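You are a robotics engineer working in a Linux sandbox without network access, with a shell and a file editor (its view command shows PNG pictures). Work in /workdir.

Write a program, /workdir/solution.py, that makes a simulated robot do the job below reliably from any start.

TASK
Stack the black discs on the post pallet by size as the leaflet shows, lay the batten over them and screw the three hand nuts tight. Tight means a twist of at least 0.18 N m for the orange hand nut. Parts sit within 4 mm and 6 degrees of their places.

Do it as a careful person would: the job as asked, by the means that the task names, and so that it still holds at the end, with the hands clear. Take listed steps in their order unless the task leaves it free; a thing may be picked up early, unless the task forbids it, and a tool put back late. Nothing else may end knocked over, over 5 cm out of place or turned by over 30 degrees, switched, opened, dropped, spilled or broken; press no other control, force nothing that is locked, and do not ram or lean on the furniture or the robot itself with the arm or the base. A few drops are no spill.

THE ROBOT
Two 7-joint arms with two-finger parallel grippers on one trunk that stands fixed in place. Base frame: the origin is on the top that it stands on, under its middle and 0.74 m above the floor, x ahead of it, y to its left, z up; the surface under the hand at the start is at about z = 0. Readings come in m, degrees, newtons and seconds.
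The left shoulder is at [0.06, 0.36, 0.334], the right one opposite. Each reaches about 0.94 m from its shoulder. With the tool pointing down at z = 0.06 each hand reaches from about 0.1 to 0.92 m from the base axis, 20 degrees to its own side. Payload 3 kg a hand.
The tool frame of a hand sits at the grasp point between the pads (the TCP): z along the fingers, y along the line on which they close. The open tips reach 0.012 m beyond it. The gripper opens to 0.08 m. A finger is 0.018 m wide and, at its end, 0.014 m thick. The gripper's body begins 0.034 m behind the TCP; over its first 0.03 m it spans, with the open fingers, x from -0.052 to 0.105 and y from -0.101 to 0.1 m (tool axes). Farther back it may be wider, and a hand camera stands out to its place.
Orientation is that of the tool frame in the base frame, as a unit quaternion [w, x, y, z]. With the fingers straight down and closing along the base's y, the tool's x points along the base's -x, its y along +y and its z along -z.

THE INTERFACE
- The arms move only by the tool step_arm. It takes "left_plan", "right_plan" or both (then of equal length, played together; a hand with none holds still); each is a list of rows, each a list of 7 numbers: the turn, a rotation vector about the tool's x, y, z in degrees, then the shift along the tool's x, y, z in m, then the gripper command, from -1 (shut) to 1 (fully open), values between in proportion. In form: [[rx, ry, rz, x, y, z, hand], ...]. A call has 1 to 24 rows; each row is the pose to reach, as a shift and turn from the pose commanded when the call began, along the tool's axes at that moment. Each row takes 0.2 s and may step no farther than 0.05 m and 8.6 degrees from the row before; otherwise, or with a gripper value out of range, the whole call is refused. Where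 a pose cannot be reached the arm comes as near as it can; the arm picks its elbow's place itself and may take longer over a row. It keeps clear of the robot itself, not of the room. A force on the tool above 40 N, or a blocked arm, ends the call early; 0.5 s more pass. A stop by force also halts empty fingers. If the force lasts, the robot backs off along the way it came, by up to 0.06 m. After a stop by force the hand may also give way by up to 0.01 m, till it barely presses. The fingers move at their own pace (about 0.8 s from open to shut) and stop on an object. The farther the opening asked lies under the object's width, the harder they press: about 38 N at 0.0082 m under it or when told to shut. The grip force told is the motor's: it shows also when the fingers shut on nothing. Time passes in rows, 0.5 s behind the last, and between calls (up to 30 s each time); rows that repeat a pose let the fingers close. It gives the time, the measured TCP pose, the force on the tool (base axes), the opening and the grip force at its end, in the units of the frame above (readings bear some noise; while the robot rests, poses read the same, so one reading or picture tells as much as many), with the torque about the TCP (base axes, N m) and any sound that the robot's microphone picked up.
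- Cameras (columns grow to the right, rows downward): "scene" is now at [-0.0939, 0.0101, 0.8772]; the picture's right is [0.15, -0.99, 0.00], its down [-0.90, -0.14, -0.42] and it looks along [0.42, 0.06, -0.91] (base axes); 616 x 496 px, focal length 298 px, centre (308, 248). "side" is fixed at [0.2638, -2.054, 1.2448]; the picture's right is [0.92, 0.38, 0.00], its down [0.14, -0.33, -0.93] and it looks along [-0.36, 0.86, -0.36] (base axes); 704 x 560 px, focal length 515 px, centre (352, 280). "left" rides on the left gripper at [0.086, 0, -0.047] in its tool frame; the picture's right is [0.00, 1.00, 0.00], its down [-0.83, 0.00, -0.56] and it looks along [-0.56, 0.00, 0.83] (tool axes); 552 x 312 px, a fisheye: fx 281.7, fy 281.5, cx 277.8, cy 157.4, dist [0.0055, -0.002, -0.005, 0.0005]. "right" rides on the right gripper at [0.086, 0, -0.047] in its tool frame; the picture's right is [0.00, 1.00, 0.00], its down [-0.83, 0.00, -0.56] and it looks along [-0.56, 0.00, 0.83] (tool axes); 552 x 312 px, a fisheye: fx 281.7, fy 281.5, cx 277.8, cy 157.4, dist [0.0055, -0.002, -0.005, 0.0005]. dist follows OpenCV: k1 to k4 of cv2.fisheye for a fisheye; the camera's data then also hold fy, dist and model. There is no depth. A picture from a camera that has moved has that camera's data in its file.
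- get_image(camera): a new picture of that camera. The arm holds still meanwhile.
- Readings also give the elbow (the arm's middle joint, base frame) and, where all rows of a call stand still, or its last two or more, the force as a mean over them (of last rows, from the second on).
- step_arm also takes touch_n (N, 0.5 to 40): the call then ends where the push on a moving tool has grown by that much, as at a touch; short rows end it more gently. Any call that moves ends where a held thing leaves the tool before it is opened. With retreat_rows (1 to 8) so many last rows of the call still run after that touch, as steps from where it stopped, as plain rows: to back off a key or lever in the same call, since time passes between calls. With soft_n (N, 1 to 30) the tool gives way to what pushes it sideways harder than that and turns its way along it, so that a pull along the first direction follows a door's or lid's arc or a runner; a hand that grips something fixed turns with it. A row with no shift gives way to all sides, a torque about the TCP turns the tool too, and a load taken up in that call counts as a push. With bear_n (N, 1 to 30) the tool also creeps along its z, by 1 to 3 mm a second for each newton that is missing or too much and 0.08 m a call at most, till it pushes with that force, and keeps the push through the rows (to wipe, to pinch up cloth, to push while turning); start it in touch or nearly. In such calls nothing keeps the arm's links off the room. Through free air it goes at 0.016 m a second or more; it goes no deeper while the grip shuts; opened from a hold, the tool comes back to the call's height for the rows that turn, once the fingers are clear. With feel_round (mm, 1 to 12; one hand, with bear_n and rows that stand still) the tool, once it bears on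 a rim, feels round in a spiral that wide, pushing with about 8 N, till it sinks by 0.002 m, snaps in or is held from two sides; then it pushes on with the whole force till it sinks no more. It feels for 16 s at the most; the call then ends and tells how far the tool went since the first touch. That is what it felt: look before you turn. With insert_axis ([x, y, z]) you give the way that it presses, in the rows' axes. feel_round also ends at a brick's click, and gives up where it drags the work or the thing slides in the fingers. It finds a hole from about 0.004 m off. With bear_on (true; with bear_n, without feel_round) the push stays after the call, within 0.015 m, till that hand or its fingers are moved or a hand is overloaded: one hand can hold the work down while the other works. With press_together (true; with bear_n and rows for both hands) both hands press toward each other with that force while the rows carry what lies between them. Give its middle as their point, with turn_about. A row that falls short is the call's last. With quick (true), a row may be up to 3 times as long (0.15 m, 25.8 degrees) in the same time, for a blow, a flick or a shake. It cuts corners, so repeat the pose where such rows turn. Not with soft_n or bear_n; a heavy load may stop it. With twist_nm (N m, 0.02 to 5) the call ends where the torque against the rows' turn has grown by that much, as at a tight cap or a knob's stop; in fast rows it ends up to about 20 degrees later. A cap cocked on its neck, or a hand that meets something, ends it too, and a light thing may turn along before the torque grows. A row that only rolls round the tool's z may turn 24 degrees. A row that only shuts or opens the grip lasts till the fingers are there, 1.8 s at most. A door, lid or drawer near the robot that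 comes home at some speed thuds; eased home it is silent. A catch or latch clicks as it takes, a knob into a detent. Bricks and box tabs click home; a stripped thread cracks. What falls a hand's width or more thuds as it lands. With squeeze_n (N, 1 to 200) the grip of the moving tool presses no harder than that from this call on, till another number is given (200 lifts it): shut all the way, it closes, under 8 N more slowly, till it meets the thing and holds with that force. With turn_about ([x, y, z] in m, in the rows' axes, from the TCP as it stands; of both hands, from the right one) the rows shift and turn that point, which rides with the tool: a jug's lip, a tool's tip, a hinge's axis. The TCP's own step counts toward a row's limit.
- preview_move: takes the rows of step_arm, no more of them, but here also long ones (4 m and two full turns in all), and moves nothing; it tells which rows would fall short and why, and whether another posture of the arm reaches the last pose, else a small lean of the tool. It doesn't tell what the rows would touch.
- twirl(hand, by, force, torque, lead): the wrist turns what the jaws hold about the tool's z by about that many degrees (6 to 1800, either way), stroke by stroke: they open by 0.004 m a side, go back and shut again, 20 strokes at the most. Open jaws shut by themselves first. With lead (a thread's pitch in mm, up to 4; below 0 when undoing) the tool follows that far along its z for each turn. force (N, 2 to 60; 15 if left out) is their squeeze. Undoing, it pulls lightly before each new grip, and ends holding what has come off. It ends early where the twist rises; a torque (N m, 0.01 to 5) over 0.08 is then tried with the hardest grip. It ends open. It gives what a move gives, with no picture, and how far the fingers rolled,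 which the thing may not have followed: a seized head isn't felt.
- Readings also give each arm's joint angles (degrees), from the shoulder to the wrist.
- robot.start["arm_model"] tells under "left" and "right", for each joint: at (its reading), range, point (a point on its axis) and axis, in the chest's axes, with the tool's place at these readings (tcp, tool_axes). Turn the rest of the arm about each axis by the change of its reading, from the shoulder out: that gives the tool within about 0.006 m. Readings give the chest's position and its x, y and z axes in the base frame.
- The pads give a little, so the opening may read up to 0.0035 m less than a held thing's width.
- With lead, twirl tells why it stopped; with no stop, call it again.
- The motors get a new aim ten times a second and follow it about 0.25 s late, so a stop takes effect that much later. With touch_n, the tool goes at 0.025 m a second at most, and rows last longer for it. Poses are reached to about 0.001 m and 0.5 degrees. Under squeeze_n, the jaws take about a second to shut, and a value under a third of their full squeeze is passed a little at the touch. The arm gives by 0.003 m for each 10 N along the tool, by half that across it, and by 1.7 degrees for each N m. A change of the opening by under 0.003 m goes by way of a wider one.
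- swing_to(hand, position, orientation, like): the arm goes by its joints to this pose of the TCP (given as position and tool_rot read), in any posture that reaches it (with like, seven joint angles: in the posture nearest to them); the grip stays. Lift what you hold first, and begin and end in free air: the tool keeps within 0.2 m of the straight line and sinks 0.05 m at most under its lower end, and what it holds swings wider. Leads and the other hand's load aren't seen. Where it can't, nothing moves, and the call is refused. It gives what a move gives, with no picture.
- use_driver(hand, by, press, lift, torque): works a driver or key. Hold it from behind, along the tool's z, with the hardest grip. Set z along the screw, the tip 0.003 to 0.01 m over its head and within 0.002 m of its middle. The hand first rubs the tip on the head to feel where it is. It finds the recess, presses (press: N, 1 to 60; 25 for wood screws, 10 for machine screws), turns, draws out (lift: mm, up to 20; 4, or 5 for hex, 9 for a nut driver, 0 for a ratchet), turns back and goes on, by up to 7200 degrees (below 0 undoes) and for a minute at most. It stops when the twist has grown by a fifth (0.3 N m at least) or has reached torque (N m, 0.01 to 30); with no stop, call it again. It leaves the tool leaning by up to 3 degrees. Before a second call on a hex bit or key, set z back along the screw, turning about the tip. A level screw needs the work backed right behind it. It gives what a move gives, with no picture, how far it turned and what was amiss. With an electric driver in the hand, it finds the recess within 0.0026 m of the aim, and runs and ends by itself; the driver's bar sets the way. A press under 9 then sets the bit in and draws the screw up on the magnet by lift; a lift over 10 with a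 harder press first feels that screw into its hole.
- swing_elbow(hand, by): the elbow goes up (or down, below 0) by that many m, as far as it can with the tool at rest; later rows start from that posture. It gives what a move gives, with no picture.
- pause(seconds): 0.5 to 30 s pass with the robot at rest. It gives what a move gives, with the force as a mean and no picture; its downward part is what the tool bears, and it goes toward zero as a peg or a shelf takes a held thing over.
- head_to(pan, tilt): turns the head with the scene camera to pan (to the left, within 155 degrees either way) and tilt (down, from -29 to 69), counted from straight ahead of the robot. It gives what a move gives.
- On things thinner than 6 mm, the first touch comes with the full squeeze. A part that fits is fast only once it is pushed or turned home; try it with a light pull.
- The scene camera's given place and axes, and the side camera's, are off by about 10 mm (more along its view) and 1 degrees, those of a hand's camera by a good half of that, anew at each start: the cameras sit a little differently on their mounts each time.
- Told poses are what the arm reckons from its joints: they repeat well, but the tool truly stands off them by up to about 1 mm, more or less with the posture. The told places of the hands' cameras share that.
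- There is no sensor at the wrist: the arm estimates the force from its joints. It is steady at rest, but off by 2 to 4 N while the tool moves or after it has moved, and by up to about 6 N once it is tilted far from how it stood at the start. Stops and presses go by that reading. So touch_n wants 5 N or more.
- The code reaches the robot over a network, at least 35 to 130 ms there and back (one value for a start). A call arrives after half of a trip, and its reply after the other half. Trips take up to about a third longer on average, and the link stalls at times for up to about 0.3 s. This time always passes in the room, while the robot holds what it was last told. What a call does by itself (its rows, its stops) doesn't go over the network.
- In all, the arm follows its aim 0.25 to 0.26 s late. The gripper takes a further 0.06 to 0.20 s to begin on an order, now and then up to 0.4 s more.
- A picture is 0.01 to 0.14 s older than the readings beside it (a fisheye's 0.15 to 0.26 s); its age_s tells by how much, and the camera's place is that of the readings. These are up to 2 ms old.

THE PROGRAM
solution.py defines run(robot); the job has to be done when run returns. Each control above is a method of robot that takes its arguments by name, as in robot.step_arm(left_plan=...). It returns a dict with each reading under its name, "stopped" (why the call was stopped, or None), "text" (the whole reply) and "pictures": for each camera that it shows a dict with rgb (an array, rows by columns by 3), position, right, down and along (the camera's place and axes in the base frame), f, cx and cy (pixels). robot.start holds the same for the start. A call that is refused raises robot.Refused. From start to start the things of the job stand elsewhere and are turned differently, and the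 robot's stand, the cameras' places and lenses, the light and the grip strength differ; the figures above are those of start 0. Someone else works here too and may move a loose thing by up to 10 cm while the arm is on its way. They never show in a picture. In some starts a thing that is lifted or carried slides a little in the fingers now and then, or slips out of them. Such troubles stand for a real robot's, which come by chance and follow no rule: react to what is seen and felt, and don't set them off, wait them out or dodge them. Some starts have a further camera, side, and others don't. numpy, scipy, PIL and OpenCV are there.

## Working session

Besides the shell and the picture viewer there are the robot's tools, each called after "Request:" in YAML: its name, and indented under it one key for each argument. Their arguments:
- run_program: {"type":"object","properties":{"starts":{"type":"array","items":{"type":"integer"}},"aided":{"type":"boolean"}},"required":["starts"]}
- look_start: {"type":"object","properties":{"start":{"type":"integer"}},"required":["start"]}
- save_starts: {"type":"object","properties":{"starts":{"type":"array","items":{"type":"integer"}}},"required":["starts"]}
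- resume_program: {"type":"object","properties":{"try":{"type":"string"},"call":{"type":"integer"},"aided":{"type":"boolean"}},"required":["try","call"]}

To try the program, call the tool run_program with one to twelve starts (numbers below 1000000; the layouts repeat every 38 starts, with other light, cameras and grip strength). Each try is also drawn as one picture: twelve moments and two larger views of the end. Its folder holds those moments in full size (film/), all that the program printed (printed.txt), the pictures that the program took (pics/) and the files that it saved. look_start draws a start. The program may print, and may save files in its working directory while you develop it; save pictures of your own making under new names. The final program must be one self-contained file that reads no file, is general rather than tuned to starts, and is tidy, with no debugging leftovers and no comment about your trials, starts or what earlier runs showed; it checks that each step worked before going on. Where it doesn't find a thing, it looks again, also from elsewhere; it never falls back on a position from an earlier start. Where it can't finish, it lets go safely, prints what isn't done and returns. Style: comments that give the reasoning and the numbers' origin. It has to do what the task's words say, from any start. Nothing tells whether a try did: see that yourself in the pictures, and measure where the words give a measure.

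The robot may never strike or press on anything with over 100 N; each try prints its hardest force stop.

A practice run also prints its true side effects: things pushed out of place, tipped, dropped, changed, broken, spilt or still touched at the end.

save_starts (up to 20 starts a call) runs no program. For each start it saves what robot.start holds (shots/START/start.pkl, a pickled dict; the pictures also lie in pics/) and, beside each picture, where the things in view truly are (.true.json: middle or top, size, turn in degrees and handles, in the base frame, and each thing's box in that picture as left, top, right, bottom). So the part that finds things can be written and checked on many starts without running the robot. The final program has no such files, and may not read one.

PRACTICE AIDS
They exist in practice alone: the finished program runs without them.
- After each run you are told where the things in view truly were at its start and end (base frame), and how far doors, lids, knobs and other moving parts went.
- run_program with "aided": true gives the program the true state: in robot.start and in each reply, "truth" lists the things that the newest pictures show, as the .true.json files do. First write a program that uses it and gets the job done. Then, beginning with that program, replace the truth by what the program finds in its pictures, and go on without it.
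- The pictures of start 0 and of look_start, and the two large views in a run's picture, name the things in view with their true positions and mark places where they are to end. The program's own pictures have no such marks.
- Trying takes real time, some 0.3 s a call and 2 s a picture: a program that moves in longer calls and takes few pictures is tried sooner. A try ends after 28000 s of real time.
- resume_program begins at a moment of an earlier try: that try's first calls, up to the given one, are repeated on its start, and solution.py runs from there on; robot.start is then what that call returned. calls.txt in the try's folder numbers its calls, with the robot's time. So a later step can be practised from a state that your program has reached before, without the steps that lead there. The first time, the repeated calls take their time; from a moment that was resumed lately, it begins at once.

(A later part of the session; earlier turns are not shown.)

```bash
cd /workdir && cat src/a_head.py src/b_arm.py
```

```text
"""Load the post pallet: 3 large, 4 medium and 5 small discs, the batten, three hand nuts.

Everything is found with the two hand cameras, whose mounts are first calibrated on the pallet.
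Lengths are in metres and in the base frame; angles are in degrees unless a comment says otherwise.
"""
from dataclasses import dataclass, replace

import cv2
import numpy as np
from numpy.linalg import norm
from scipy.optimize import least_squares
from scipy.spatial.transform import Rotation

HANDS = ('left', 'right')
SIDE = {'left': 1, 'right': -1}
OTHER = {'left': 'right', 'right': 'left'}
UP = np.array([0.0, 0.0, 1.0])

# The parts as they measure: (diameter or width, height), and how many of each the leaflet asks for.
SIZE = {'large': (0.060, 0.020), 'medium': (0.050, 0.015), 'small': (0.040, 0.012),
        'nut': (0.031, 0.016), 'batten': (0.036, 0.012)}
COUNT = {'large': 3, 'medium': 4, 'small': 5, 'batten': 1, 'nut': 3}
DISCS = ('large', 'medium', 'small')        # the leaflet's order, which is also that of the posts
BATTEN_LENGTH = 0.250

# The pallet, in its own frame: x runs from the post for large discs to that for small ones.
DECK_SIZE = (0.300, 0.140)
DECK_Z = 0.034
POST_X = (-0.095, 0.0, 0.095)
POST_RADIUS = 0.004
POST_TOP = 0.124
STACK_TOP = 0.094                           # every full stack is 0.060 high

# The leaflet is a folded card that stands like a tent: length, depth at the foot, height.
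LEAFLET_SIZE = (0.420, 0.193, 0.265)
WALL_X = 0.78                               # the wall behind the table is never nearer than this


def rot(axis, angle):
    """Rotation matrices about a coordinate axis; the angle (radians) may be an array."""
    angle = np.asarray(angle, float)
    R = np.zeros(angle.shape + (3, 3))
    i, j = (axis + 1) % 3, (axis + 2) % 3
    R[..., axis, axis] = 1
    R[..., i, i] = R[..., j, j] = np.cos(angle)
    R[..., j, i] = np.sin(angle)
    R[..., i, j] = -np.sin(angle)
    return R


def turn(yaw):
    return rot(2, np.radians(yaw))


def down(yaw, tilt=0.0):
    """Tool pointing down. At yaw 0 its camera is on the robot's side; tilt leans the fingers toward
    the camera's side, so that the camera looks more steeply down."""
    return turn(yaw) @ np.diag([-1.0, 1.0, -1.0]) @ rot(1, np.radians(tilt))


def yaw_of(R):
    return np.degrees(np.arctan2(-R[0, 1], R[1, 1]))


def wrap(angle, period=360.0):
    return (angle + period / 2) % period - period / 2


def at(xy, z):
    return np.array([xy[0], xy[1], z], float)


@dataclass(eq=False)
class Thing:
    """Something that stands level: its kind, its middle, the direction of its length, its underside's height."""
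    kind: str
    xy: np.ndarray
    yaw: float = 0.0
    z: float = 0.0

    def to_base(self, points):
        return np.asarray(points, float) @ turn(self.yaw).T + at(self.xy, self.z)

    def to_own(self, points):
        return (np.asarray(points, float) - at(self.xy, self.z)) @ turn(self.yaw)

    def carrying(self, thing):
        """A thing that is given in this one's frame, in the base frame."""
        x, y, z = self.to_base(at(thing.xy, thing.z))
        return Thing(thing.kind, np.array([x, y]), thing.yaw + self.yaw, z)

    def seeing(self, thing):
        """A thing that is given in the base frame, in this one's frame."""
        x, y, z = self.to_own(at(thing.xy, thing.z))
        return Thing(thing.kind, np.array([x, y]), thing.yaw - self.yaw, z)


# ---------------------------------------------------------------------------------------------
# The arms' geometry, to choose postures and to keep off the room (the robot does not see to that)
# ---------------------------------------------------------------------------------------------

# From robot.start["arm_model"]: with all joints at zero, the joints turn about z, y, z, y, z, y, z.
JOINT_RANGE = np.radians([[-164, 164], [-99, 99], [-164, 164], [6, 174], [-164, 164], [-33, 179],
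                          [-209, 119]])
UPPER_ARM = np.array([0.0825, 0.0, 0.316])          # shoulder to elbow
FOREARM = np.array([-0.0825, 0.0, 0.384])           # elbow to wrist
WRIST_TO_TCP = np.array([-0.088, 0.0, 0.207])


def shoulder(hand):
    return np.array([0.06, 0.36 * SIDE[hand], 0.334])


def joint_signs(hand):
    """The readings of the two arms are mirror images of each other."""
    return np.array([-SIDE[hand], 1] * 3 + [-SIDE[hand]])


def link_frames(hand, q):
    """Origin and axes of the seven links for joint angles q (radians, one posture a row)."""
    angles = np.asarray(q) * joint_signs(hand)
    axes, R = [], np.eye(3)
    for i in range(7):
        R = R @ rot(1 if i % 2 else 2, angles[..., i])
        axes.append(R)
    start = shoulder(hand) + np.zeros(angles.shape[:-1] + (3,))
    elbow = start + axes[2] @ UPPER_ARM
    wrist = elbow + axes[3] @ FOREARM
    tcp = wrist + axes[5] @ WRIST_TO_TCP
    return list(zip([start, start, start, elbow, wrist, wrist, tcp], axes))


def postures(hand, P, R, step=2.0):
    """All joint angles (radians) that put the tool at a pose, for the last joint in steps.

    The last joint's angle fixes the wrist's place, its distance from the shoulder fixes the elbow's
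    bend, and the other joints follow in closed form."""
    a7 = np.radians(np.arange(-205, 116, step)) * joint_signs(hand)[6]
    R6 = R @ rot(2, -a7)
    reach = P - R6 @ WRIST_TO_TCP - shoulder(hand)
    upper, fore = norm(UPPER_ARM), norm(FOREARM)
    found = []
    with np.errstate(invalid='ignore'):
        a4 = (np.arccos(((reach ** 2).sum(1) - upper ** 2 - fore ** 2) / (2 * upper * fore))
              + np.arctan2(UPPER_ARM[0], UPPER_ARM[2]) - np.arctan2(FOREARM[0], FOREARM[2]))
        in4 = rot(1, -a4) @ UPPER_ARM + FOREARM
        in6 = np.einsum('nji,nj->ni', R6, reach)
        roll = np.arcsin(-in6[:, 1] / in4[:, 0])
        for a5 in (roll, np.pi - roll):
            a6 = np.arctan2(in4[:, 0] * np.cos(a5), in4[:, 2]) - np.arctan2(in6[:, 0], in6[:, 2])
            R3 = R6 @ rot(1, -a6) @ rot(2, -a5) @ rot(1, -a4)
            for s in (1, -1):
                found.append(np.stack([np.arctan2(s * R3[:, 1, 2], s * R3[:, 0, 2]),
                                       s * np.arccos(R3[:, 2, 2].clip(-1, 1)),
                                       np.arctan2(s * R3[:, 2, 1], -s * R3[:, 2, 0]),
                                       a4, a5, a6, a7], 1))
    q = np.concatenate(found) * joint_signs(hand)
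    q[:, :6] = wrap(q[:, :6], 2 * np.pi)
    return q[((q > JOINT_RANGE[:, 0]) & (q < JOINT_RANGE[:, 1])).all(1)]


def play_of(q):
    """How far (radians) postures stay from the nearest joint stop."""
    return np.minimum(q - JOINT_RANGE[:, 0], JOINT_RANGE[:, 1] - q).min(-1)


def plain_posture(hand, P, R):
    """The posture with the elbow up and the forearm unrolled, or None."""
    q = postures(hand, P, R, 1.0)
    twist = abs(q[:, 2]) + abs(q[:, 4]) + 0.1 * abs(q[:, 0])
    return q[twist.argmin()] if len(q) and twist.min() < 1.2 else None


def beads(*rods):
    """Rows of (x, y, z, radius): balls strung along rods, each given as (from, to, radius)."""
    rows = []
    for a, b, radius in rods:
        count = int(np.ceil(norm(np.subtract(b, a)) / (0.8 * radius))) + 1
        rows += [(*centre, radius) for centre in np.linspace(a, b, count)]
    return np.array(rows)


# The outlines of the links, each in its own frame, as the cameras show them.
ARM_FOOT = beads(((0, 0, -0.32), (0, 0, -0.29), 0.071), ((0, 0, -0.26), (0, 0, -0.19), 0.062),
                 ((-0.09, -0.04, -0.30), (-0.09, 0.04, -0.30), 0.065))
LINKS = [beads(((0, 0, -0.17), (0, -0.03, -0.10), 0.058), ((0, -0.03, -0.10), (0, -0.07, 0), 0.058)),
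         beads(((0, 0, 0), (0, 0.07, 0), 0.058), ((0, 0.07, 0), (0, 0, 0.19), 0.058)),
         beads(((0, 0, 0.21), (0.0825, 0.055, 0.316), 0.058)),
         beads(((0, 0, 0), (0, -0.055, 0), 0.058), ((0, -0.055, 0), (-0.0825, 0, 0.12), 0.058)),
         beads(((0, 0, -0.24), (0, 0.01, -0.19), 0.057), ((0, 0.06, -0.16), (0, 0.085, -0.04), 0.036),
               ((0, 0.04, 0), (0, 0.08, 0), 0.05)),
         beads(((0, 0, 0), (-0.088, 0, -0.03), 0.052), ((-0.088, 0, 0.02), (-0.088, 0, 0.07), 0.047))]
HAND_BODY = beads(((0, -0.08, -0.055), (0, 0.08, -0.055), 0.023), ((0, -0.08, -0.085), (0, 0.08, -0.085), 0.025),
                  ((0.087, 0, -0.057), (0.087, 0, -0.057), 0.02), ((0.04, 0, -0.075), (0.065, 0, -0.065), 0.012),
                  ((-0.037, 0, -0.052), (-0.037, 0, -0.068), 0.018), ((0.05, 0.05, -0.13), (0.05, 0.05, -0.13), 0.028))
TRUNK = beads(((0, 0, 0.005), (0, 0, 0.035), 0.052), ((0, 0, 0.12), (-0.1, 0, 0.85), 0.022),     # foot and pole
              *[((-0.08, y, 0.09), (0.055, y, 0.09), 0.017) for y in (-0.012, 0.012)])             # their bracket


def fingers(opening):
    """Balls for the two fingers; these are 0.018 wide, 0.014 thick at the end and thicker behind."""
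    return np.array([(x, side * (opening / 2 + y), z, radius) for side in (1, -1) for x, y, z, radius in
                     ((-0.004, 0.007, 0.005, 0.007), (0.004, 0.007, 0.005, 0.007), (0, 0.013, -0.02, 0.014))])


def placed(balls, origin, axes):
    """Balls given in a frame (or in an array of frames), in the base frame."""
    centres = np.asarray(origin)[..., None, :] + balls[:, :3] @ np.swapaxes(axes, -1, -2)
    return np.concatenate([centres, np.broadcast_to(balls[:, 3:], centres.shape[:-1] + (1,))], -1)


def part_balls(part, P=np.zeros(3), R=np.eye(3)):
    """Balls that fill a part, in the base frame or in that of a tool at P, R."""
    width, height = SIZE[part.kind]
    if part.kind == 'batten':
        end = BATTEN_LENGTH / 2 - 0.005
        balls = beads(*[((-end, y, height / 2), (end, y, height / 2), 0.008) for y in (-0.011, 0.011)])
    else:
        balls = np.array([(*turn(angle)[:2, 0] * (width - height) / 2, height / 2, height / 2) for angle in range(0, 360, 30)])
    return np.column_stack([(part.to_base(balls[:, :3]) - P) @ R, balls[:, 3]])


def gap(a, b):
    """The least distance between two sets of balls."""
    apart = norm(a[..., :, None, :3] - b[..., None, :, :3], axis=-1)
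    return (apart - a[..., :, None, 3] - b[..., None, :, 3]).min((-1, -2))


def arm_balls(hand, q):
    return [placed(balls, *frame) for balls, frame in zip(LINKS + [HAND_BODY], link_frames(hand, q))]


def robot_gap(hand, q, other_q):
    """How far an arm in the postures q stays from its own column, the trunk and the other arm."""
    links = arm_balls(hand, q)
    outer = np.concatenate(links[4:], -2)
    other = OTHER[hand]
    fixed = np.concatenate([TRUNK, placed(ARM_FOOT, shoulder(other), np.eye(3))] + arm_balls(other, other_q))
    return np.min([gap(outer, placed(ARM_FOOT, shoulder(hand), np.eye(3))),
                   gap(outer, np.concatenate(links[:2], -2)),
                   gap(np.concatenate(links[2:], -2), fixed)], 0)


def slab_distance(sideways, above):
    """Distance from an upright body, given how far a point lies beside it and above it."""
    return np.hypot(sideways.clip(0), above.clip(0)) + np.maximum(sideways, above).clip(None, 0)


def distance_from(thing, points):
    """How far points are from a thing on the table; below zero inside it."""
    x, y, z = np.moveaxis(thing.to_own(points), -1, 0)
    if thing.kind == 'leaflet':
        length, depth, height = LEAFLET_SIZE
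        off_face = (abs(y) * height + (z - height) * depth / 2) / np.hypot(height, depth / 2)
        return slab_distance(abs(x) - length / 2, np.maximum(off_face, z - height))
    if thing.kind == 'pallet':
        deck = slab_distance(slab_distance(abs(x) - DECK_SIZE[0] / 2, abs(y) - DECK_SIZE[1] / 2), z - DECK_Z)
        from_post = np.hypot(np.minimum(abs(x), abs(abs(x) - POST_X[2])), y)
        return np.minimum(deck, slab_distance(from_post - POST_RADIUS, z - POST_TOP))
    width, height = SIZE[thing.kind]
    if thing.kind == 'batten':
        return slab_distance(slab_distance(abs(x) - BATTEN_LENGTH / 2, abs(y) - width / 2), z - height)
    return slab_distance(np.hypot(x, y) - width / 2, z - height)


def room_gap(balls, things):
    """How far a set of balls stays from the wall and from the things."""
    distance = WALL_X - balls[..., 0]
    for thing in things:
        distance = np.minimum(distance, distance_from(thing, balls[..., :3]))
    return (distance - balls[..., 3]).min(-1)
```

```bash
cd /workdir && cat src/c_motion.py
```

```text
# ---------------------------------------------------------------------------------------------
# Moving the arms
# ---------------------------------------------------------------------------------------------

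# With the tool down and the elbow up, the elbow's stop keeps the TCP 0.30 from the shoulder's
# axis, and the arm is straight at 0.79.
PLAIN_REACH = (0.315, 0.765)
TWIST_RANGE = (-195, 105)                   # the last joint's range, less a margin
SAFE_Z = 0.34                               # fingers and load clear the leaflet from here up
PARK = {hand: (np.array([0.30, 0.70 * SIDE[hand], 0.42]), down(30 * SIDE[hand])) for hand in HANDS}
TOUCH_N = 7                                 # the force reading is off by up to 4 N while moving


class Setback(Exception):
    """A step did not work out; it may be worth another try."""


def reach_of(hand, xy):
    """Distance and bearing of a place from the shoulder's axis."""
    x, y = np.asarray(xy)[:2] - shoulder(hand)[:2]
    return np.hypot(x, y), np.degrees(np.arctan2(y, x))


def in_plain_reach(hand, xy):
    return PLAIN_REACH[0] <= reach_of(hand, xy)[0] <= PLAIN_REACH[1]


def twist_of(hand, xy, yaw):
    """The last joint's angle in the plain posture."""
    return wrap(SIDE[hand] * (yaw - reach_of(hand, xy)[1]) + 45) - 45


def to_polar(hand, P, R):
    """A pose as (reach, bearing, z, twist, tilt): straight lines in these go round the arm's own
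    column and never turn the last joint past its stops."""
    tilt = np.degrees(np.arctan2(R[2, 0], -R[2, 2]))
    return np.array([*reach_of(hand, P), P[2], twist_of(hand, P, yaw_of(R)), tilt])


def from_polar(hand, polar):
    reach, bearing, z, twist, tilt = polar
    return at(shoulder(hand) + reach * turn(bearing)[:, 0], z), down(bearing + SIDE[hand] * twist, tilt)


def angle_between(A, B):
    return np.degrees(Rotation.from_matrix(A.T @ B).magnitude())


def polar_line(hand, a, b, stride):
    """Poses from a to b, one for each row, starting and ending at half speed."""
    sweep = np.radians(abs(b[1] - a[1])) * max(a[0], b[0])
    length = norm([sweep, b[0] - a[0], b[2] - a[2]])
    angle = abs(b[1] - a[1] + SIDE[hand] * (b[3] - a[3])) + abs(b[4] - a[4])
    count = int(np.ceil(max(length / stride, angle / 8.0) - 0.02))
    shares = (np.arange(count) + 0.5) / max(count, 1)
    return [from_polar(hand, a + (b - a) * share) for share in (*shares, 1.0)] if count else []


def load_balls(kind):
    """Balls round what the fingers hold, in the tool's frame."""
    if kind is None:
        return np.zeros((0, 4))
    width, height = SIZE[kind]
    if kind == 'batten':
        return beads(*[((-0.15, y, 0.008), (0.15, y, 0.008), 0.008) for y in (-0.012, 0.012)])
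    rim = [turn(angle)[:, 0] * (width - height) / 2 for angle in range(0, 360, 45)]
    return np.array([(x, y, 0.009, height / 2) for x, y, _ in rim])


class Arms:
    """Moves the hands to poses in the base frame, round the things that it is told of."""

    def __init__(self, robot):
        self.robot = robot
        self.reading = robot.start
        self.aim = {hand: self.pose(hand) for hand in HANDS}       # rows count from this pose
        self.jaws = {hand: 0.08 for hand in HANDS}                 # the opening asked for
        self.load = {hand: None for hand in HANDS}                 # the kind of part in the hand

    def pose(self, hand):
        w, x, y, z = self.reading[hand + '_tool_rot']
        return np.array(self.reading[hand + '_position']), Rotation.from_quat([x, y, z, w]).as_matrix()

    def joints(self, hand):
        return np.radians(self.reading[hand + '_joint angles'])

    def opening(self, hand):
        return self.reading[hand + '_opening']

    def is_plain(self, hand):
        q = np.degrees(self.joints(hand))
        return abs(q[2]) < 50 and abs(q[4]) < 50

    def note(self, hand, reading, aim=None):
        """Keeps a reply. Returns whether the hand got to its aim; if not, it goes on from where it is."""
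        self.reading = reading
        P, R = self.pose(hand)
        there = (aim is not None and not reading['stopped']
                 and norm(P - aim[0]) < 0.004 and angle_between(R, aim[1]) < 2)
        self.aim[hand] = aim if there else (P, R)
        return there

    def follow(self, hand, poses, **options):
        """Plays poses as rows. Twenty rows of 8 degrees keep a call under half a turn."""
        for first in range(0, len(poses), 20):
            P0, R0 = self.aim[hand]
            rows = [[*Rotation.from_matrix(R0.T @ R).as_rotvec(degrees=True), *(R0.T @ (P - P0)),
                     self.jaws[hand] / 0.04 - 1] for P, R in poses[first:first + 20]]
            reading = self.robot.step_arm(**{hand + '_plan': np.array(rows).tolist()}, **options)
            if not self.note(hand, reading, poses[first + len(rows) - 1]):
                return False
        return True

    def straight(self, hand, P, R=None, stride=0.03, **options):
        P0, R0 = self.aim[hand]
        R = R0 if R is None else R
        count = max(1, int(np.ceil(max(norm(P - P0) / stride, angle_between(R0, R) / 8.0))))
        swing = Rotation.from_matrix(R0.T @ R).as_rotvec()
        return self.follow(hand, [(P0 + (P - P0) * share, R0 @ Rotation.from_rotvec(swing * share).as_matrix())
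                                  for share in np.arange(1, count + 1) / count], **options)

    def rise(self, hand, z):
        P = self.aim[hand][0]
        return P[2] >= z or self.straight(hand, at(P, z))

    def lower(self, hand, z, stride=0.004):
        """Straight down to a height, slowly and feeling for a touch. Returns whether the way was free."""
        return self.straight(hand, at(self.aim[hand][0], z), stride=stride, touch_n=TOUCH_N)

    def settle(self, hand, P, R):
        """Takes out what is left between the pose read and the pose wanted."""
        for _ in range(3):
            now, axes = self.pose(hand)
            if norm(P - now) < 0.0003 and angle_between(axes, R) < 0.2:
                break
            aim, aim_axes = self.aim[hand]
            self.straight(hand, aim + P - now, R @ axes.T @ aim_axes)

    def grip(self, hand, opening, **options):
        self.jaws[hand] = float(np.clip(opening, 0, 0.08))
        self.follow(hand, [self.aim[hand]], **options)

    def swing(self, hand, P, R, q):
        """Goes by the joints to a pose, in the posture q. Returns whether it got there."""
        x, y, z, w = Rotation.from_matrix(R).as_quat().tolist()
        try:
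            reading = self.robot.swing_to(hand=hand, position=P.tolist(), orientation=[w, x, y, z],
                                          like=np.degrees(q).tolist())
        except self.robot.Refused:
            return False
        return self.note(hand, reading, (P, R))

    def clearance(self, hand, q, things, opening=None, load=None):
        """How far the arm in the postures q stays from the robot and from the things."""
        tool = link_frames(hand, q)[-1]
        tips = placed(np.concatenate([fingers(opening or self.opening(hand)), load_balls(load)]), *tool)
        links = np.concatenate(arm_balls(hand, q)[2:], -2)
        feet = np.concatenate([TRUNK] + [placed(ARM_FOOT, shoulder(h), np.eye(3)) for h in HANDS])
        # The fingers go where they are sent to within 2 mm; the rest gets 5 mm more room.
        return np.min([robot_gap(hand, q, self.joints(OTHER[hand])), room_gap(links, things),
                       (links[..., 2] - links[..., 3]).min(-1),
                       room_gap(tips, things) + 0.005, gap(tips, feet) + 0.005], 0)

    def path_clearance(self, hand, poses, things, **options):
        q = [plain_posture(hand, P, R) for P, R in poses]
        if any(posture is None for posture in q):
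            return -1.0
        return self.clearance(hand, np.array(q), things, **options).min()

    def travel(self, hand, P, R, things, low=0.07):
        """Up, across and down to a pose in the plain posture, no higher than the things call for."""
        start, goal = to_polar(hand, *self.aim[hand]), to_polar(hand, P, R)
        load = self.load[hand]
        ends = self.path_clearance(hand, [self.aim[hand], (P, R)], things, load=load)
        stride = 0.03 if load else 0.045
        ways = []
        for height in (low, 0.12, 0.18, 0.26, SAFE_Z):
            corners = [start, start.copy(), goal.copy(), goal]
            corners[1][2], corners[2][2] = max(start[2], height), max(goal[2], height)
            poses = [pose for a, b in zip(corners, corners[1:]) for pose in polar_line(hand, a, b, stride)]
            room = self.path_clearance(hand, poses + [(P, R)], things, load=load)
            ways.append((room, poses + [(P, R)]))
            if room >= min(0.03, ends - 0.003) and room > 0:
                break
        room, poses = max(ways, key=lambda way: way[0])
        if room <= 0:
            raise Setback('no free way for the %s hand' % hand)
        if not self.follow(hand, poses):
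            raise Setback('the %s hand was stopped on its way: %s' % (hand, self.reading['stopped']))

    def best_posture(self, hand, P, R, hover_z, things, opening):
        """The best posture of any kind for going down to a pose: (merit, clearance, posture above it)."""
        def rated(z):
            q = postures(hand, at(P, z), R, 3.0)
            q = q[(play_of(q) > 0.05) & (abs(q[:, 2]) < 1.6)]
            room = self.clearance(hand, q, things, opening) if len(q) else np.zeros(0)
            return q, room, np.minimum(room, 0.025) + 0.1 * play_of(q).clip(0, 0.2) - 0.002 * abs(q[:, [2, 4]]).sum(1)

        (low, low_room, low_merit), (high, high_room, high_merit) = rated(P[2]), rated(hover_z)
        if not (len(low) and len(high)):
            return -1.0, -1.0, None
        # The rows go from the one posture to the other only if these are much alike.
        merit = np.minimum(low_merit[:, None], high_merit) - 0.03 * norm(low[:, None] - high, axis=2)
        i, j = np.unravel_index(merit.argmax(), merit.shape)
        return merit[i, j], min(low_room[i], high_room[j]), high[j]

    def kept_posture_clearance(self, hand, q, poses, things, load):
        """The clearance along poses for an arm that starts in the posture q and keeps to its like."""
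        chain = [q]
        for P, R in poses:
            options = postures(hand, P, R)
            options = options[play_of(options) > 0.06]
            jump = norm(options - chain[-1], axis=1)
            if not len(options) or jump.min() > 0.3:
                return -1.0
            chain.append(options[jump.argmin()])
        return self.clearance(hand, np.array(chain[1:]), things, load=load).min()

    def joint_way(self, hand, free, cramped, things):
        """Postures from a free one to a cramped one, by the roomiest of many detours near the latter."""
        detours = cramped + np.random.default_rng(0).normal(0, 0.25, (150, 7))
        detours = detours.clip(JOINT_RANGE[:, 0] + 0.1, JOINT_RANGE[:, 1] - 0.1)
        ways = np.concatenate([np.linspace(free, detours, 13, axis=1)[:, 1:],
                               np.linspace(detours, cramped, 7, axis=1)[:, 1:]], 1)
        room = np.array([self.clearance(hand, way, things) for way in ways])
        room = np.minimum(room, link_frames(hand, ways)[-1][0][..., 2] - 0.03)
        best = (((0.06 - room).clip(0) ** 3).sum(1) + 1e-5 * norm(detours - cramped, axis=1)).argmin()
        if room[best].min() < 0.002:
            raise Setback('no free way to or from a cramped place')
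        return [free, *ways[best, 3:12:4], cramped]

    def swing_through(self, hand, way):
        """Swings from posture to posture; short swings keep to the line that was checked."""
        if not all(self.swing(hand, *link_frames(hand, q)[-1], q) for q in way):
            raise Setback('the %s arm could not change its posture' % hand)

    def stage(self, hand):
        """A free pose ahead of the arm's column, high enough for changes of posture."""
        bearing = np.clip(SIDE[hand] * reach_of(hand, self.aim[hand][0])[1], -30, 60) * SIDE[hand]
        return from_polar(hand, (0.40, bearing, 0.30, -90, 0))

    def straighten(self, hand, things):
        """Brings an empty hand back into the plain posture."""
        way = self.joint_way(hand, plain_posture(hand, *self.stage(hand)), self.joints(hand), things)
        self.swing_through(hand, way[-2::-1])
```

```bash
cd /workdir && cat src/d_shot.py src/e_pallet.py
```

```text
# ---------------------------------------------------------------------------------------------
# Pictures, and fitting known outlines to them
# ---------------------------------------------------------------------------------------------

def told_mount(picture, P, R):
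    """A hand camera's turn (rotation vector) and place in the tool's frame, as the robot tells them."""
    axes = np.array([picture['right'], picture['down'], picture['along']]).T
    return np.array([*Rotation.from_matrix(R.T @ axes).as_rotvec(), *(R.T @ (picture['position'] - P))])


def circle(radius, count=48):
    angle = np.linspace(0, 2 * np.pi, count, endpoint=False)
    return radius * np.stack([np.cos(angle), np.sin(angle), 0 * angle], 1)


def box(x, y, z):
    """Points all over a box; with a fisheye, its corners alone would not span its picture."""
    return np.stack(np.meshgrid(*[np.linspace(*ends, 7) for ends in (x, y, z)]), -1).reshape(-1, 3)


def grid(x, y, z, pitch):
    """Points on a level plane, with x along the columns and y along the rows."""
    X, Y = np.meshgrid(np.arange(x[0], x[1] + pitch / 2, pitch), np.arange(y[0], y[1] + pitch / 2, pitch))
    return np.stack([X, Y, np.full_like(X, z)], -1)


def sample(image, pixels):
    pixels = np.asarray(pixels, np.float32)
    flat = pixels.reshape(len(pixels), -1, 2)
    return cv2.remap(image, flat, None, cv2.INTER_LINEAR, borderMode=cv2.BORDER_REPLICATE).reshape(pixels.shape[:-1])


class Shot:
    """A picture from a hand's camera, with the pose of that hand.

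    The mount is shared by all shots of a hand, so that calibrating it corrects earlier shots too."""

    def __init__(self, picture, pose, opening, mount):
        self.pose, self.mount = pose, mount
        self.focal, self.centre = np.array([picture['f'], picture['fy']]), np.array([picture['cx'], picture['cy']])
        self.distortion = [*picture['dist'][::-1], 1.0]
        # Logarithms make contrasts the same in any light; the 10 keeps the grain down in the dark.
        red, green, blue = np.log(cv2.GaussianBlur(picture['rgb'].astype(np.float32), (0, 0), 0.7) + 10).transpose(2, 0, 1)
        self.light, self.redness, self.paleness = (red + green) / 2, red - green, blue - red
        self.fingers = [box((-0.012, 0.012), side * (opening / 2 + np.array(y)), z) @ pose[1].T + pose[0]
                        for side in (1, -1) for y, z in (((-0.002, 0.018), (-0.012, 0.013)), ((0.002, 0.030), (-0.04, -0.005)))]

    def camera(self):
        P, R = self.pose
        return P + R @ self.mount[3:], R @ Rotation.from_rotvec(self.mount[:3]).as_matrix()

    def project(self, points):
        origin, axes = self.camera()
        local = (points - origin) @ axes
        aside = norm(local[..., :2], axis=-1) + 1e-12
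        angle = np.arctan2(aside, local[..., 2])
        bent = angle * np.polyval(self.distortion, np.minimum(angle, 1.3) ** 2)      # 1.3 rad lies past the corners
        return self.centre + self.focal * local[..., :2] * (bent / aside)[..., None]

    def clear_of(self, bodies=(), margin=2):
        """Which pixels show neither the fingers nor these convex bodies (each given as points)."""
        mask = np.zeros(self.light.shape, np.float32)
        mask[3:-3, 3:-3] = 1
        for body in (*self.fingers, *bodies):
            hull = cv2.convexHull(self.project(body).round().astype(np.int32))
            cv2.fillConvexPoly(mask, hull, 0)
            cv2.polylines(mask, [hull], True, 0, 2 * margin)
        return mask


def find_edges(shot, image, points, onward, reach, line=False):
    """Looks across an outline that runs counterclockwise, up to reach pixels to either side, for where
    the image rises outward most steeply, or for a thin dark line.

    Returns the pixels found, the outline's normals in the picture and how strong each find is."""
    pixels = shot.project(points)
    along = shot.project(points + 1e-5 * onward) - pixels
    along /= norm(along, axis=1, keepdims=True)
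    normals = np.stack([-along[:, 1], along[:, 0]], 1)
    steps = np.arange(-reach - 2.5, reach + 2.6, 0.5)
    across = pixels[:, None] + steps[:, None] * normals[:, None]
    profile = sum(sample(image, across + shift * along[:, None]) for shift in (-1, 0, 1)) / 3
    if line:
        response = np.minimum(profile[:, :-8], profile[:, 8:]) - profile[:, 4:-4]
    else:
        response = profile[:, 6:-2] - profile[:, 2:-6]
    steps = steps[4:-4]
    best = 1 + (response * (1 - 0.3 * (steps / reach) ** 2))[:, 1:-1].argmax(1)       # near finds are likelier
    before, peak, after = (response[np.arange(len(best)), best + i] for i in (-1, 0, 1))
    between = ((after - before) / (2 * np.maximum(2 * peak - before - after, 1e-6))).clip(-1, 1)
    return pixels + (steps[best] + 0.5 * between)[:, None] * normals, normals, peak
# ---------------------------------------------------------------------------------------------
# Finding the pallet by what is printed on its deck, and calibrating the cameras on it
# ---------------------------------------------------------------------------------------------

RING_RADIUS = (0.0315, 0.0265, 0.0215)       # the rings printed round the posts
RINGS = np.concatenate([circle(radius) + (x, 0, DECK_Z) for radius, x in zip(RING_RADIUS, POST_X)])
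RINGS_ONWARD = np.tile(np.cross(UP, circle(1.0)), (3, 1))
RINGS_FOUND = 0.05                           # the rings score about 0.15, other print about 0.03
PRINT_PITCH = 0.0005
PRINT_GRID = grid((-0.144, 0.144), (-0.064, 0.064), DECK_Z, PRINT_PITCH)


def upright(xy, radius, low, high):
    return np.concatenate([circle(radius, 24) + at(xy, z) for z in np.linspace(low, high, 4)])


def posts_of(pallet):
    return [pallet.to_base(upright((x, 0), POST_RADIUS + 0.001, DECK_Z, POST_TOP)) for x in POST_X]


def ink(shot, points, pitch, hidden=()):
    """A top view of the thin dark lines (under 0.007 wide) at a grid of points, and where it is valid."""
    pixels = shot.project(points)
    size = 2 * int(round(0.0035 / pitch)) + 1
    dark = cv2.morphologyEx(sample(shot.light, pixels), cv2.MORPH_BLACKHAT, np.ones((size, size), np.uint8))
    return dark, sample(shot.clear_of(hidden), pixels) > 0.99


def search_rings(shot, frame, span, heights):
    """The best place for the three rings within span of a frame's origin: (score, pallet, height).

    A camera that sits too low or high on its mount shows the deck at another height."""
    pitch, yaws = 0.0015, np.arange(0, 360, 1.0)
    from_middle = norm(grid((-0.039, 0.039), (-0.039, 0.039), 0, pitch), axis=-1)
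    to_end = turn(yaws)[:, :2, 0] * POST_X[2] / pitch
    best = (-1.0, None, None)
    for height in heights:
        points = frame.to_base(grid((-span[0], span[0]), (-span[1], span[1]), height, pitch))
        dark, valid = ink(shot, points, pitch)
        dark = np.minimum(dark, 0.08) * valid                  # faint lines count as much as bold ones
        maps = []
        for radius in RING_RADIUS:
            on, near = (np.exp(-0.5 * ((from_middle - radius) / width) ** 2) for width in (0.001, 0.003))
            maps.append(cv2.filter2D(dark, -1, (on / on.sum() - near / near.sum()).astype(np.float32)))
        rows, columns = np.unravel_index(np.argpartition(-maps[1], 300, axis=None)[:300], dark.shape)
        middles = np.stack([columns, rows], 1)[:, None]
        scores = np.array([sample(score, middles + side * to_end) for score, side in zip(maps, (-1, 0, 1))])
        total = scores.sum(0) + 3 * scores.min(0)
        i, j = np.unravel_index(total.argmax(), total.shape)
        if total[i, j] > best[0]:
            best = (total[i, j], Thing('pallet', points[rows[i], columns[i], :2], wrap(frame.yaw + yaws[j])), height)
    return best


def find_rings(shot, pallet, reach, height=DECK_Z):
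    """Where the rings show near their expected place: (points on the pallet, pixels, normals)."""
    pixels, normals, strength = find_edges(shot, shot.light, pallet.to_base(RINGS) + (height - DECK_Z) * UP,
                                           RINGS_ONWARD @ turn(pallet.yaw).T, reach, line=True)
    seen = (strength > 0.015) & (sample(shot.clear_of(posts_of(pallet)), pixels) > 0.99)
    return RINGS[seen], pixels[seen], normals[seen]


def calibrate(shots, pallet):
    """Corrects the mount of the shots' camera so that they all put the rings in one place.

    The shots are taken at several yaws and heights: only the true mount makes them agree.
    Returns the pallet's place and the shots that show it."""
    searches = [search_rings(shot, pallet, (0.17, 0.08), DECK_Z + np.arange(-0.024, 0.025, 0.003)) for shot in shots]
    good = [i for i, (score, found, _) in enumerate(searches) if score > RINGS_FOUND and abs(wrap(found.yaw - pallet.yaw)) < 8]
    if np.ptp([0] + [wrap(yaw_of(shots[i].pose[1]) - yaw_of(shots[good[0]].pose[1])) for i in good]) < 80:
        raise Setback('the pallet shows in too few pictures to calibrate a camera')
    finds = [find_rings(shots[i], searches[i][1], 3, searches[i][2]) for i in good]
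    shots = [shots[i] for i in good]
    mount, told = shots[0].mount, shots[0].mount.copy()
    spread = np.array([0.01] * 3 + [0.006] * 3)         # a mount is off by about 0.6 degrees and 0.006

    def misses(values):
        mount[:] = told + spread * values[:6]
        trial = Thing('pallet', values[6:8], values[8])
        return np.concatenate([((shot.project(trial.to_base(points)) - pixels) * normals).sum(1)
                               for shot, (points, pixels, normals) in zip(shots, finds)] + [0.3 * values[:6]])

    values = np.array([0.0] * 6 + [*pallet.xy, pallet.yaw])
    for _ in range(2):
        values = least_squares(misses, values, loss='soft_l1', f_scale=0.3, x_scale='jac').x
        miss, pallet = np.median(abs(misses(values))), Thing('pallet', values[6:8], values[8])
        finds = [find_rings(shot, pallet, 2) for shot in shots]
    if miss > 0.3:                                      # pixels; a sound fit misses by 0.1
        mount[:] = told
        raise Setback('the pictures of the pallet do not agree')
    return pallet, shots


def learn_print(shots, pallet):
    """The deck's rings and labels in the pallet's frame. The labels stay in sight beside full stacks."""
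    total, weights = 0, 1e-6
    for shot in shots:
        points = pallet.to_base(PRINT_GRID)
        dark, valid = ink(shot, points, PRINT_PITCH, posts_of(pallet))
        weight = valid * (0.2 / norm(points - shot.camera()[0], axis=-1)) ** 6       # near views are the sharpest
        total, weights = total + weight * dark, weights + weight
    return (total / weights).astype(np.float32)


def align_print(shot, pallet, pattern, hidden):
    """Moves the pallet, by up to some 0.004, till its print matches the shot: (likeness, pallet).

    hidden(pallet) gives the bodies that stand in front of the deck."""
    x, y = PRINT_GRID[..., 0], PRINT_GRID[..., 1]
    for blur in (5, 5, 3, 2, 1.5, 1.5):
        dark, valid = ink(shot, pallet.to_base(PRINT_GRID), PRINT_PITCH, hidden(pallet))
        if (pattern * valid).sum() < 0.1 * pattern.sum():
            return 0.0, pallet
        seen, known = (cv2.GaussianBlur(image * valid, (0, 0), blur) for image in (dark, pattern))
        by_y, by_x = np.gradient(known, PRINT_PITCH)
        # seen = gain * (known, shifted and turned a little) + offset
        terms = np.stack([-by_x, -by_y, by_x * y - by_y * x, known, np.ones_like(x)], -1)[valid]
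        dx, dy, angle, gain, _ = np.linalg.lstsq(terms, seen[valid], rcond=None)[0]
        if gain < 0.05:
            return 0.0, pallet
        pallet = Thing('pallet', pallet.to_base([dx / gain, dy / gain, 0])[:2], pallet.yaw + np.degrees(angle / gain))
    return np.corrcoef(seen[valid], known[valid])[0, 1], pallet


def search_print(shot, pallet, pattern, hidden):
    """The likeliest places of the print within 0.13 and 40 degrees of where the pallet was."""
    pitch, places = 4 * PRINT_PITCH, []
    small = cv2.GaussianBlur(pattern, (0, 0), 2)[::4, ::4]
    small = small - cv2.GaussianBlur(small, (0, 0), 4)
    for yaw in pallet.yaw + np.arange(-40, 41, 2.0):
        frame = Thing('pallet', pallet.xy, yaw)
        points = frame.to_base(grid((-0.274, 0.274), (-0.194, 0.194), DECK_Z, pitch))
        dark, valid = ink(shot, points, pitch, hidden)
        score = cv2.matchTemplate(np.minimum(dark, 0.3) * valid, small, cv2.TM_CCORR)
        _, peak, _, (column, row) = cv2.minMaxLoc(score)
        places.append((peak, Thing('pallet', points[row + len(small) // 2, column + small.shape[1] // 2, :2], yaw)))
    return [place for _, place in sorted(places, key=lambda entry: -entry[0])[:4]]
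```

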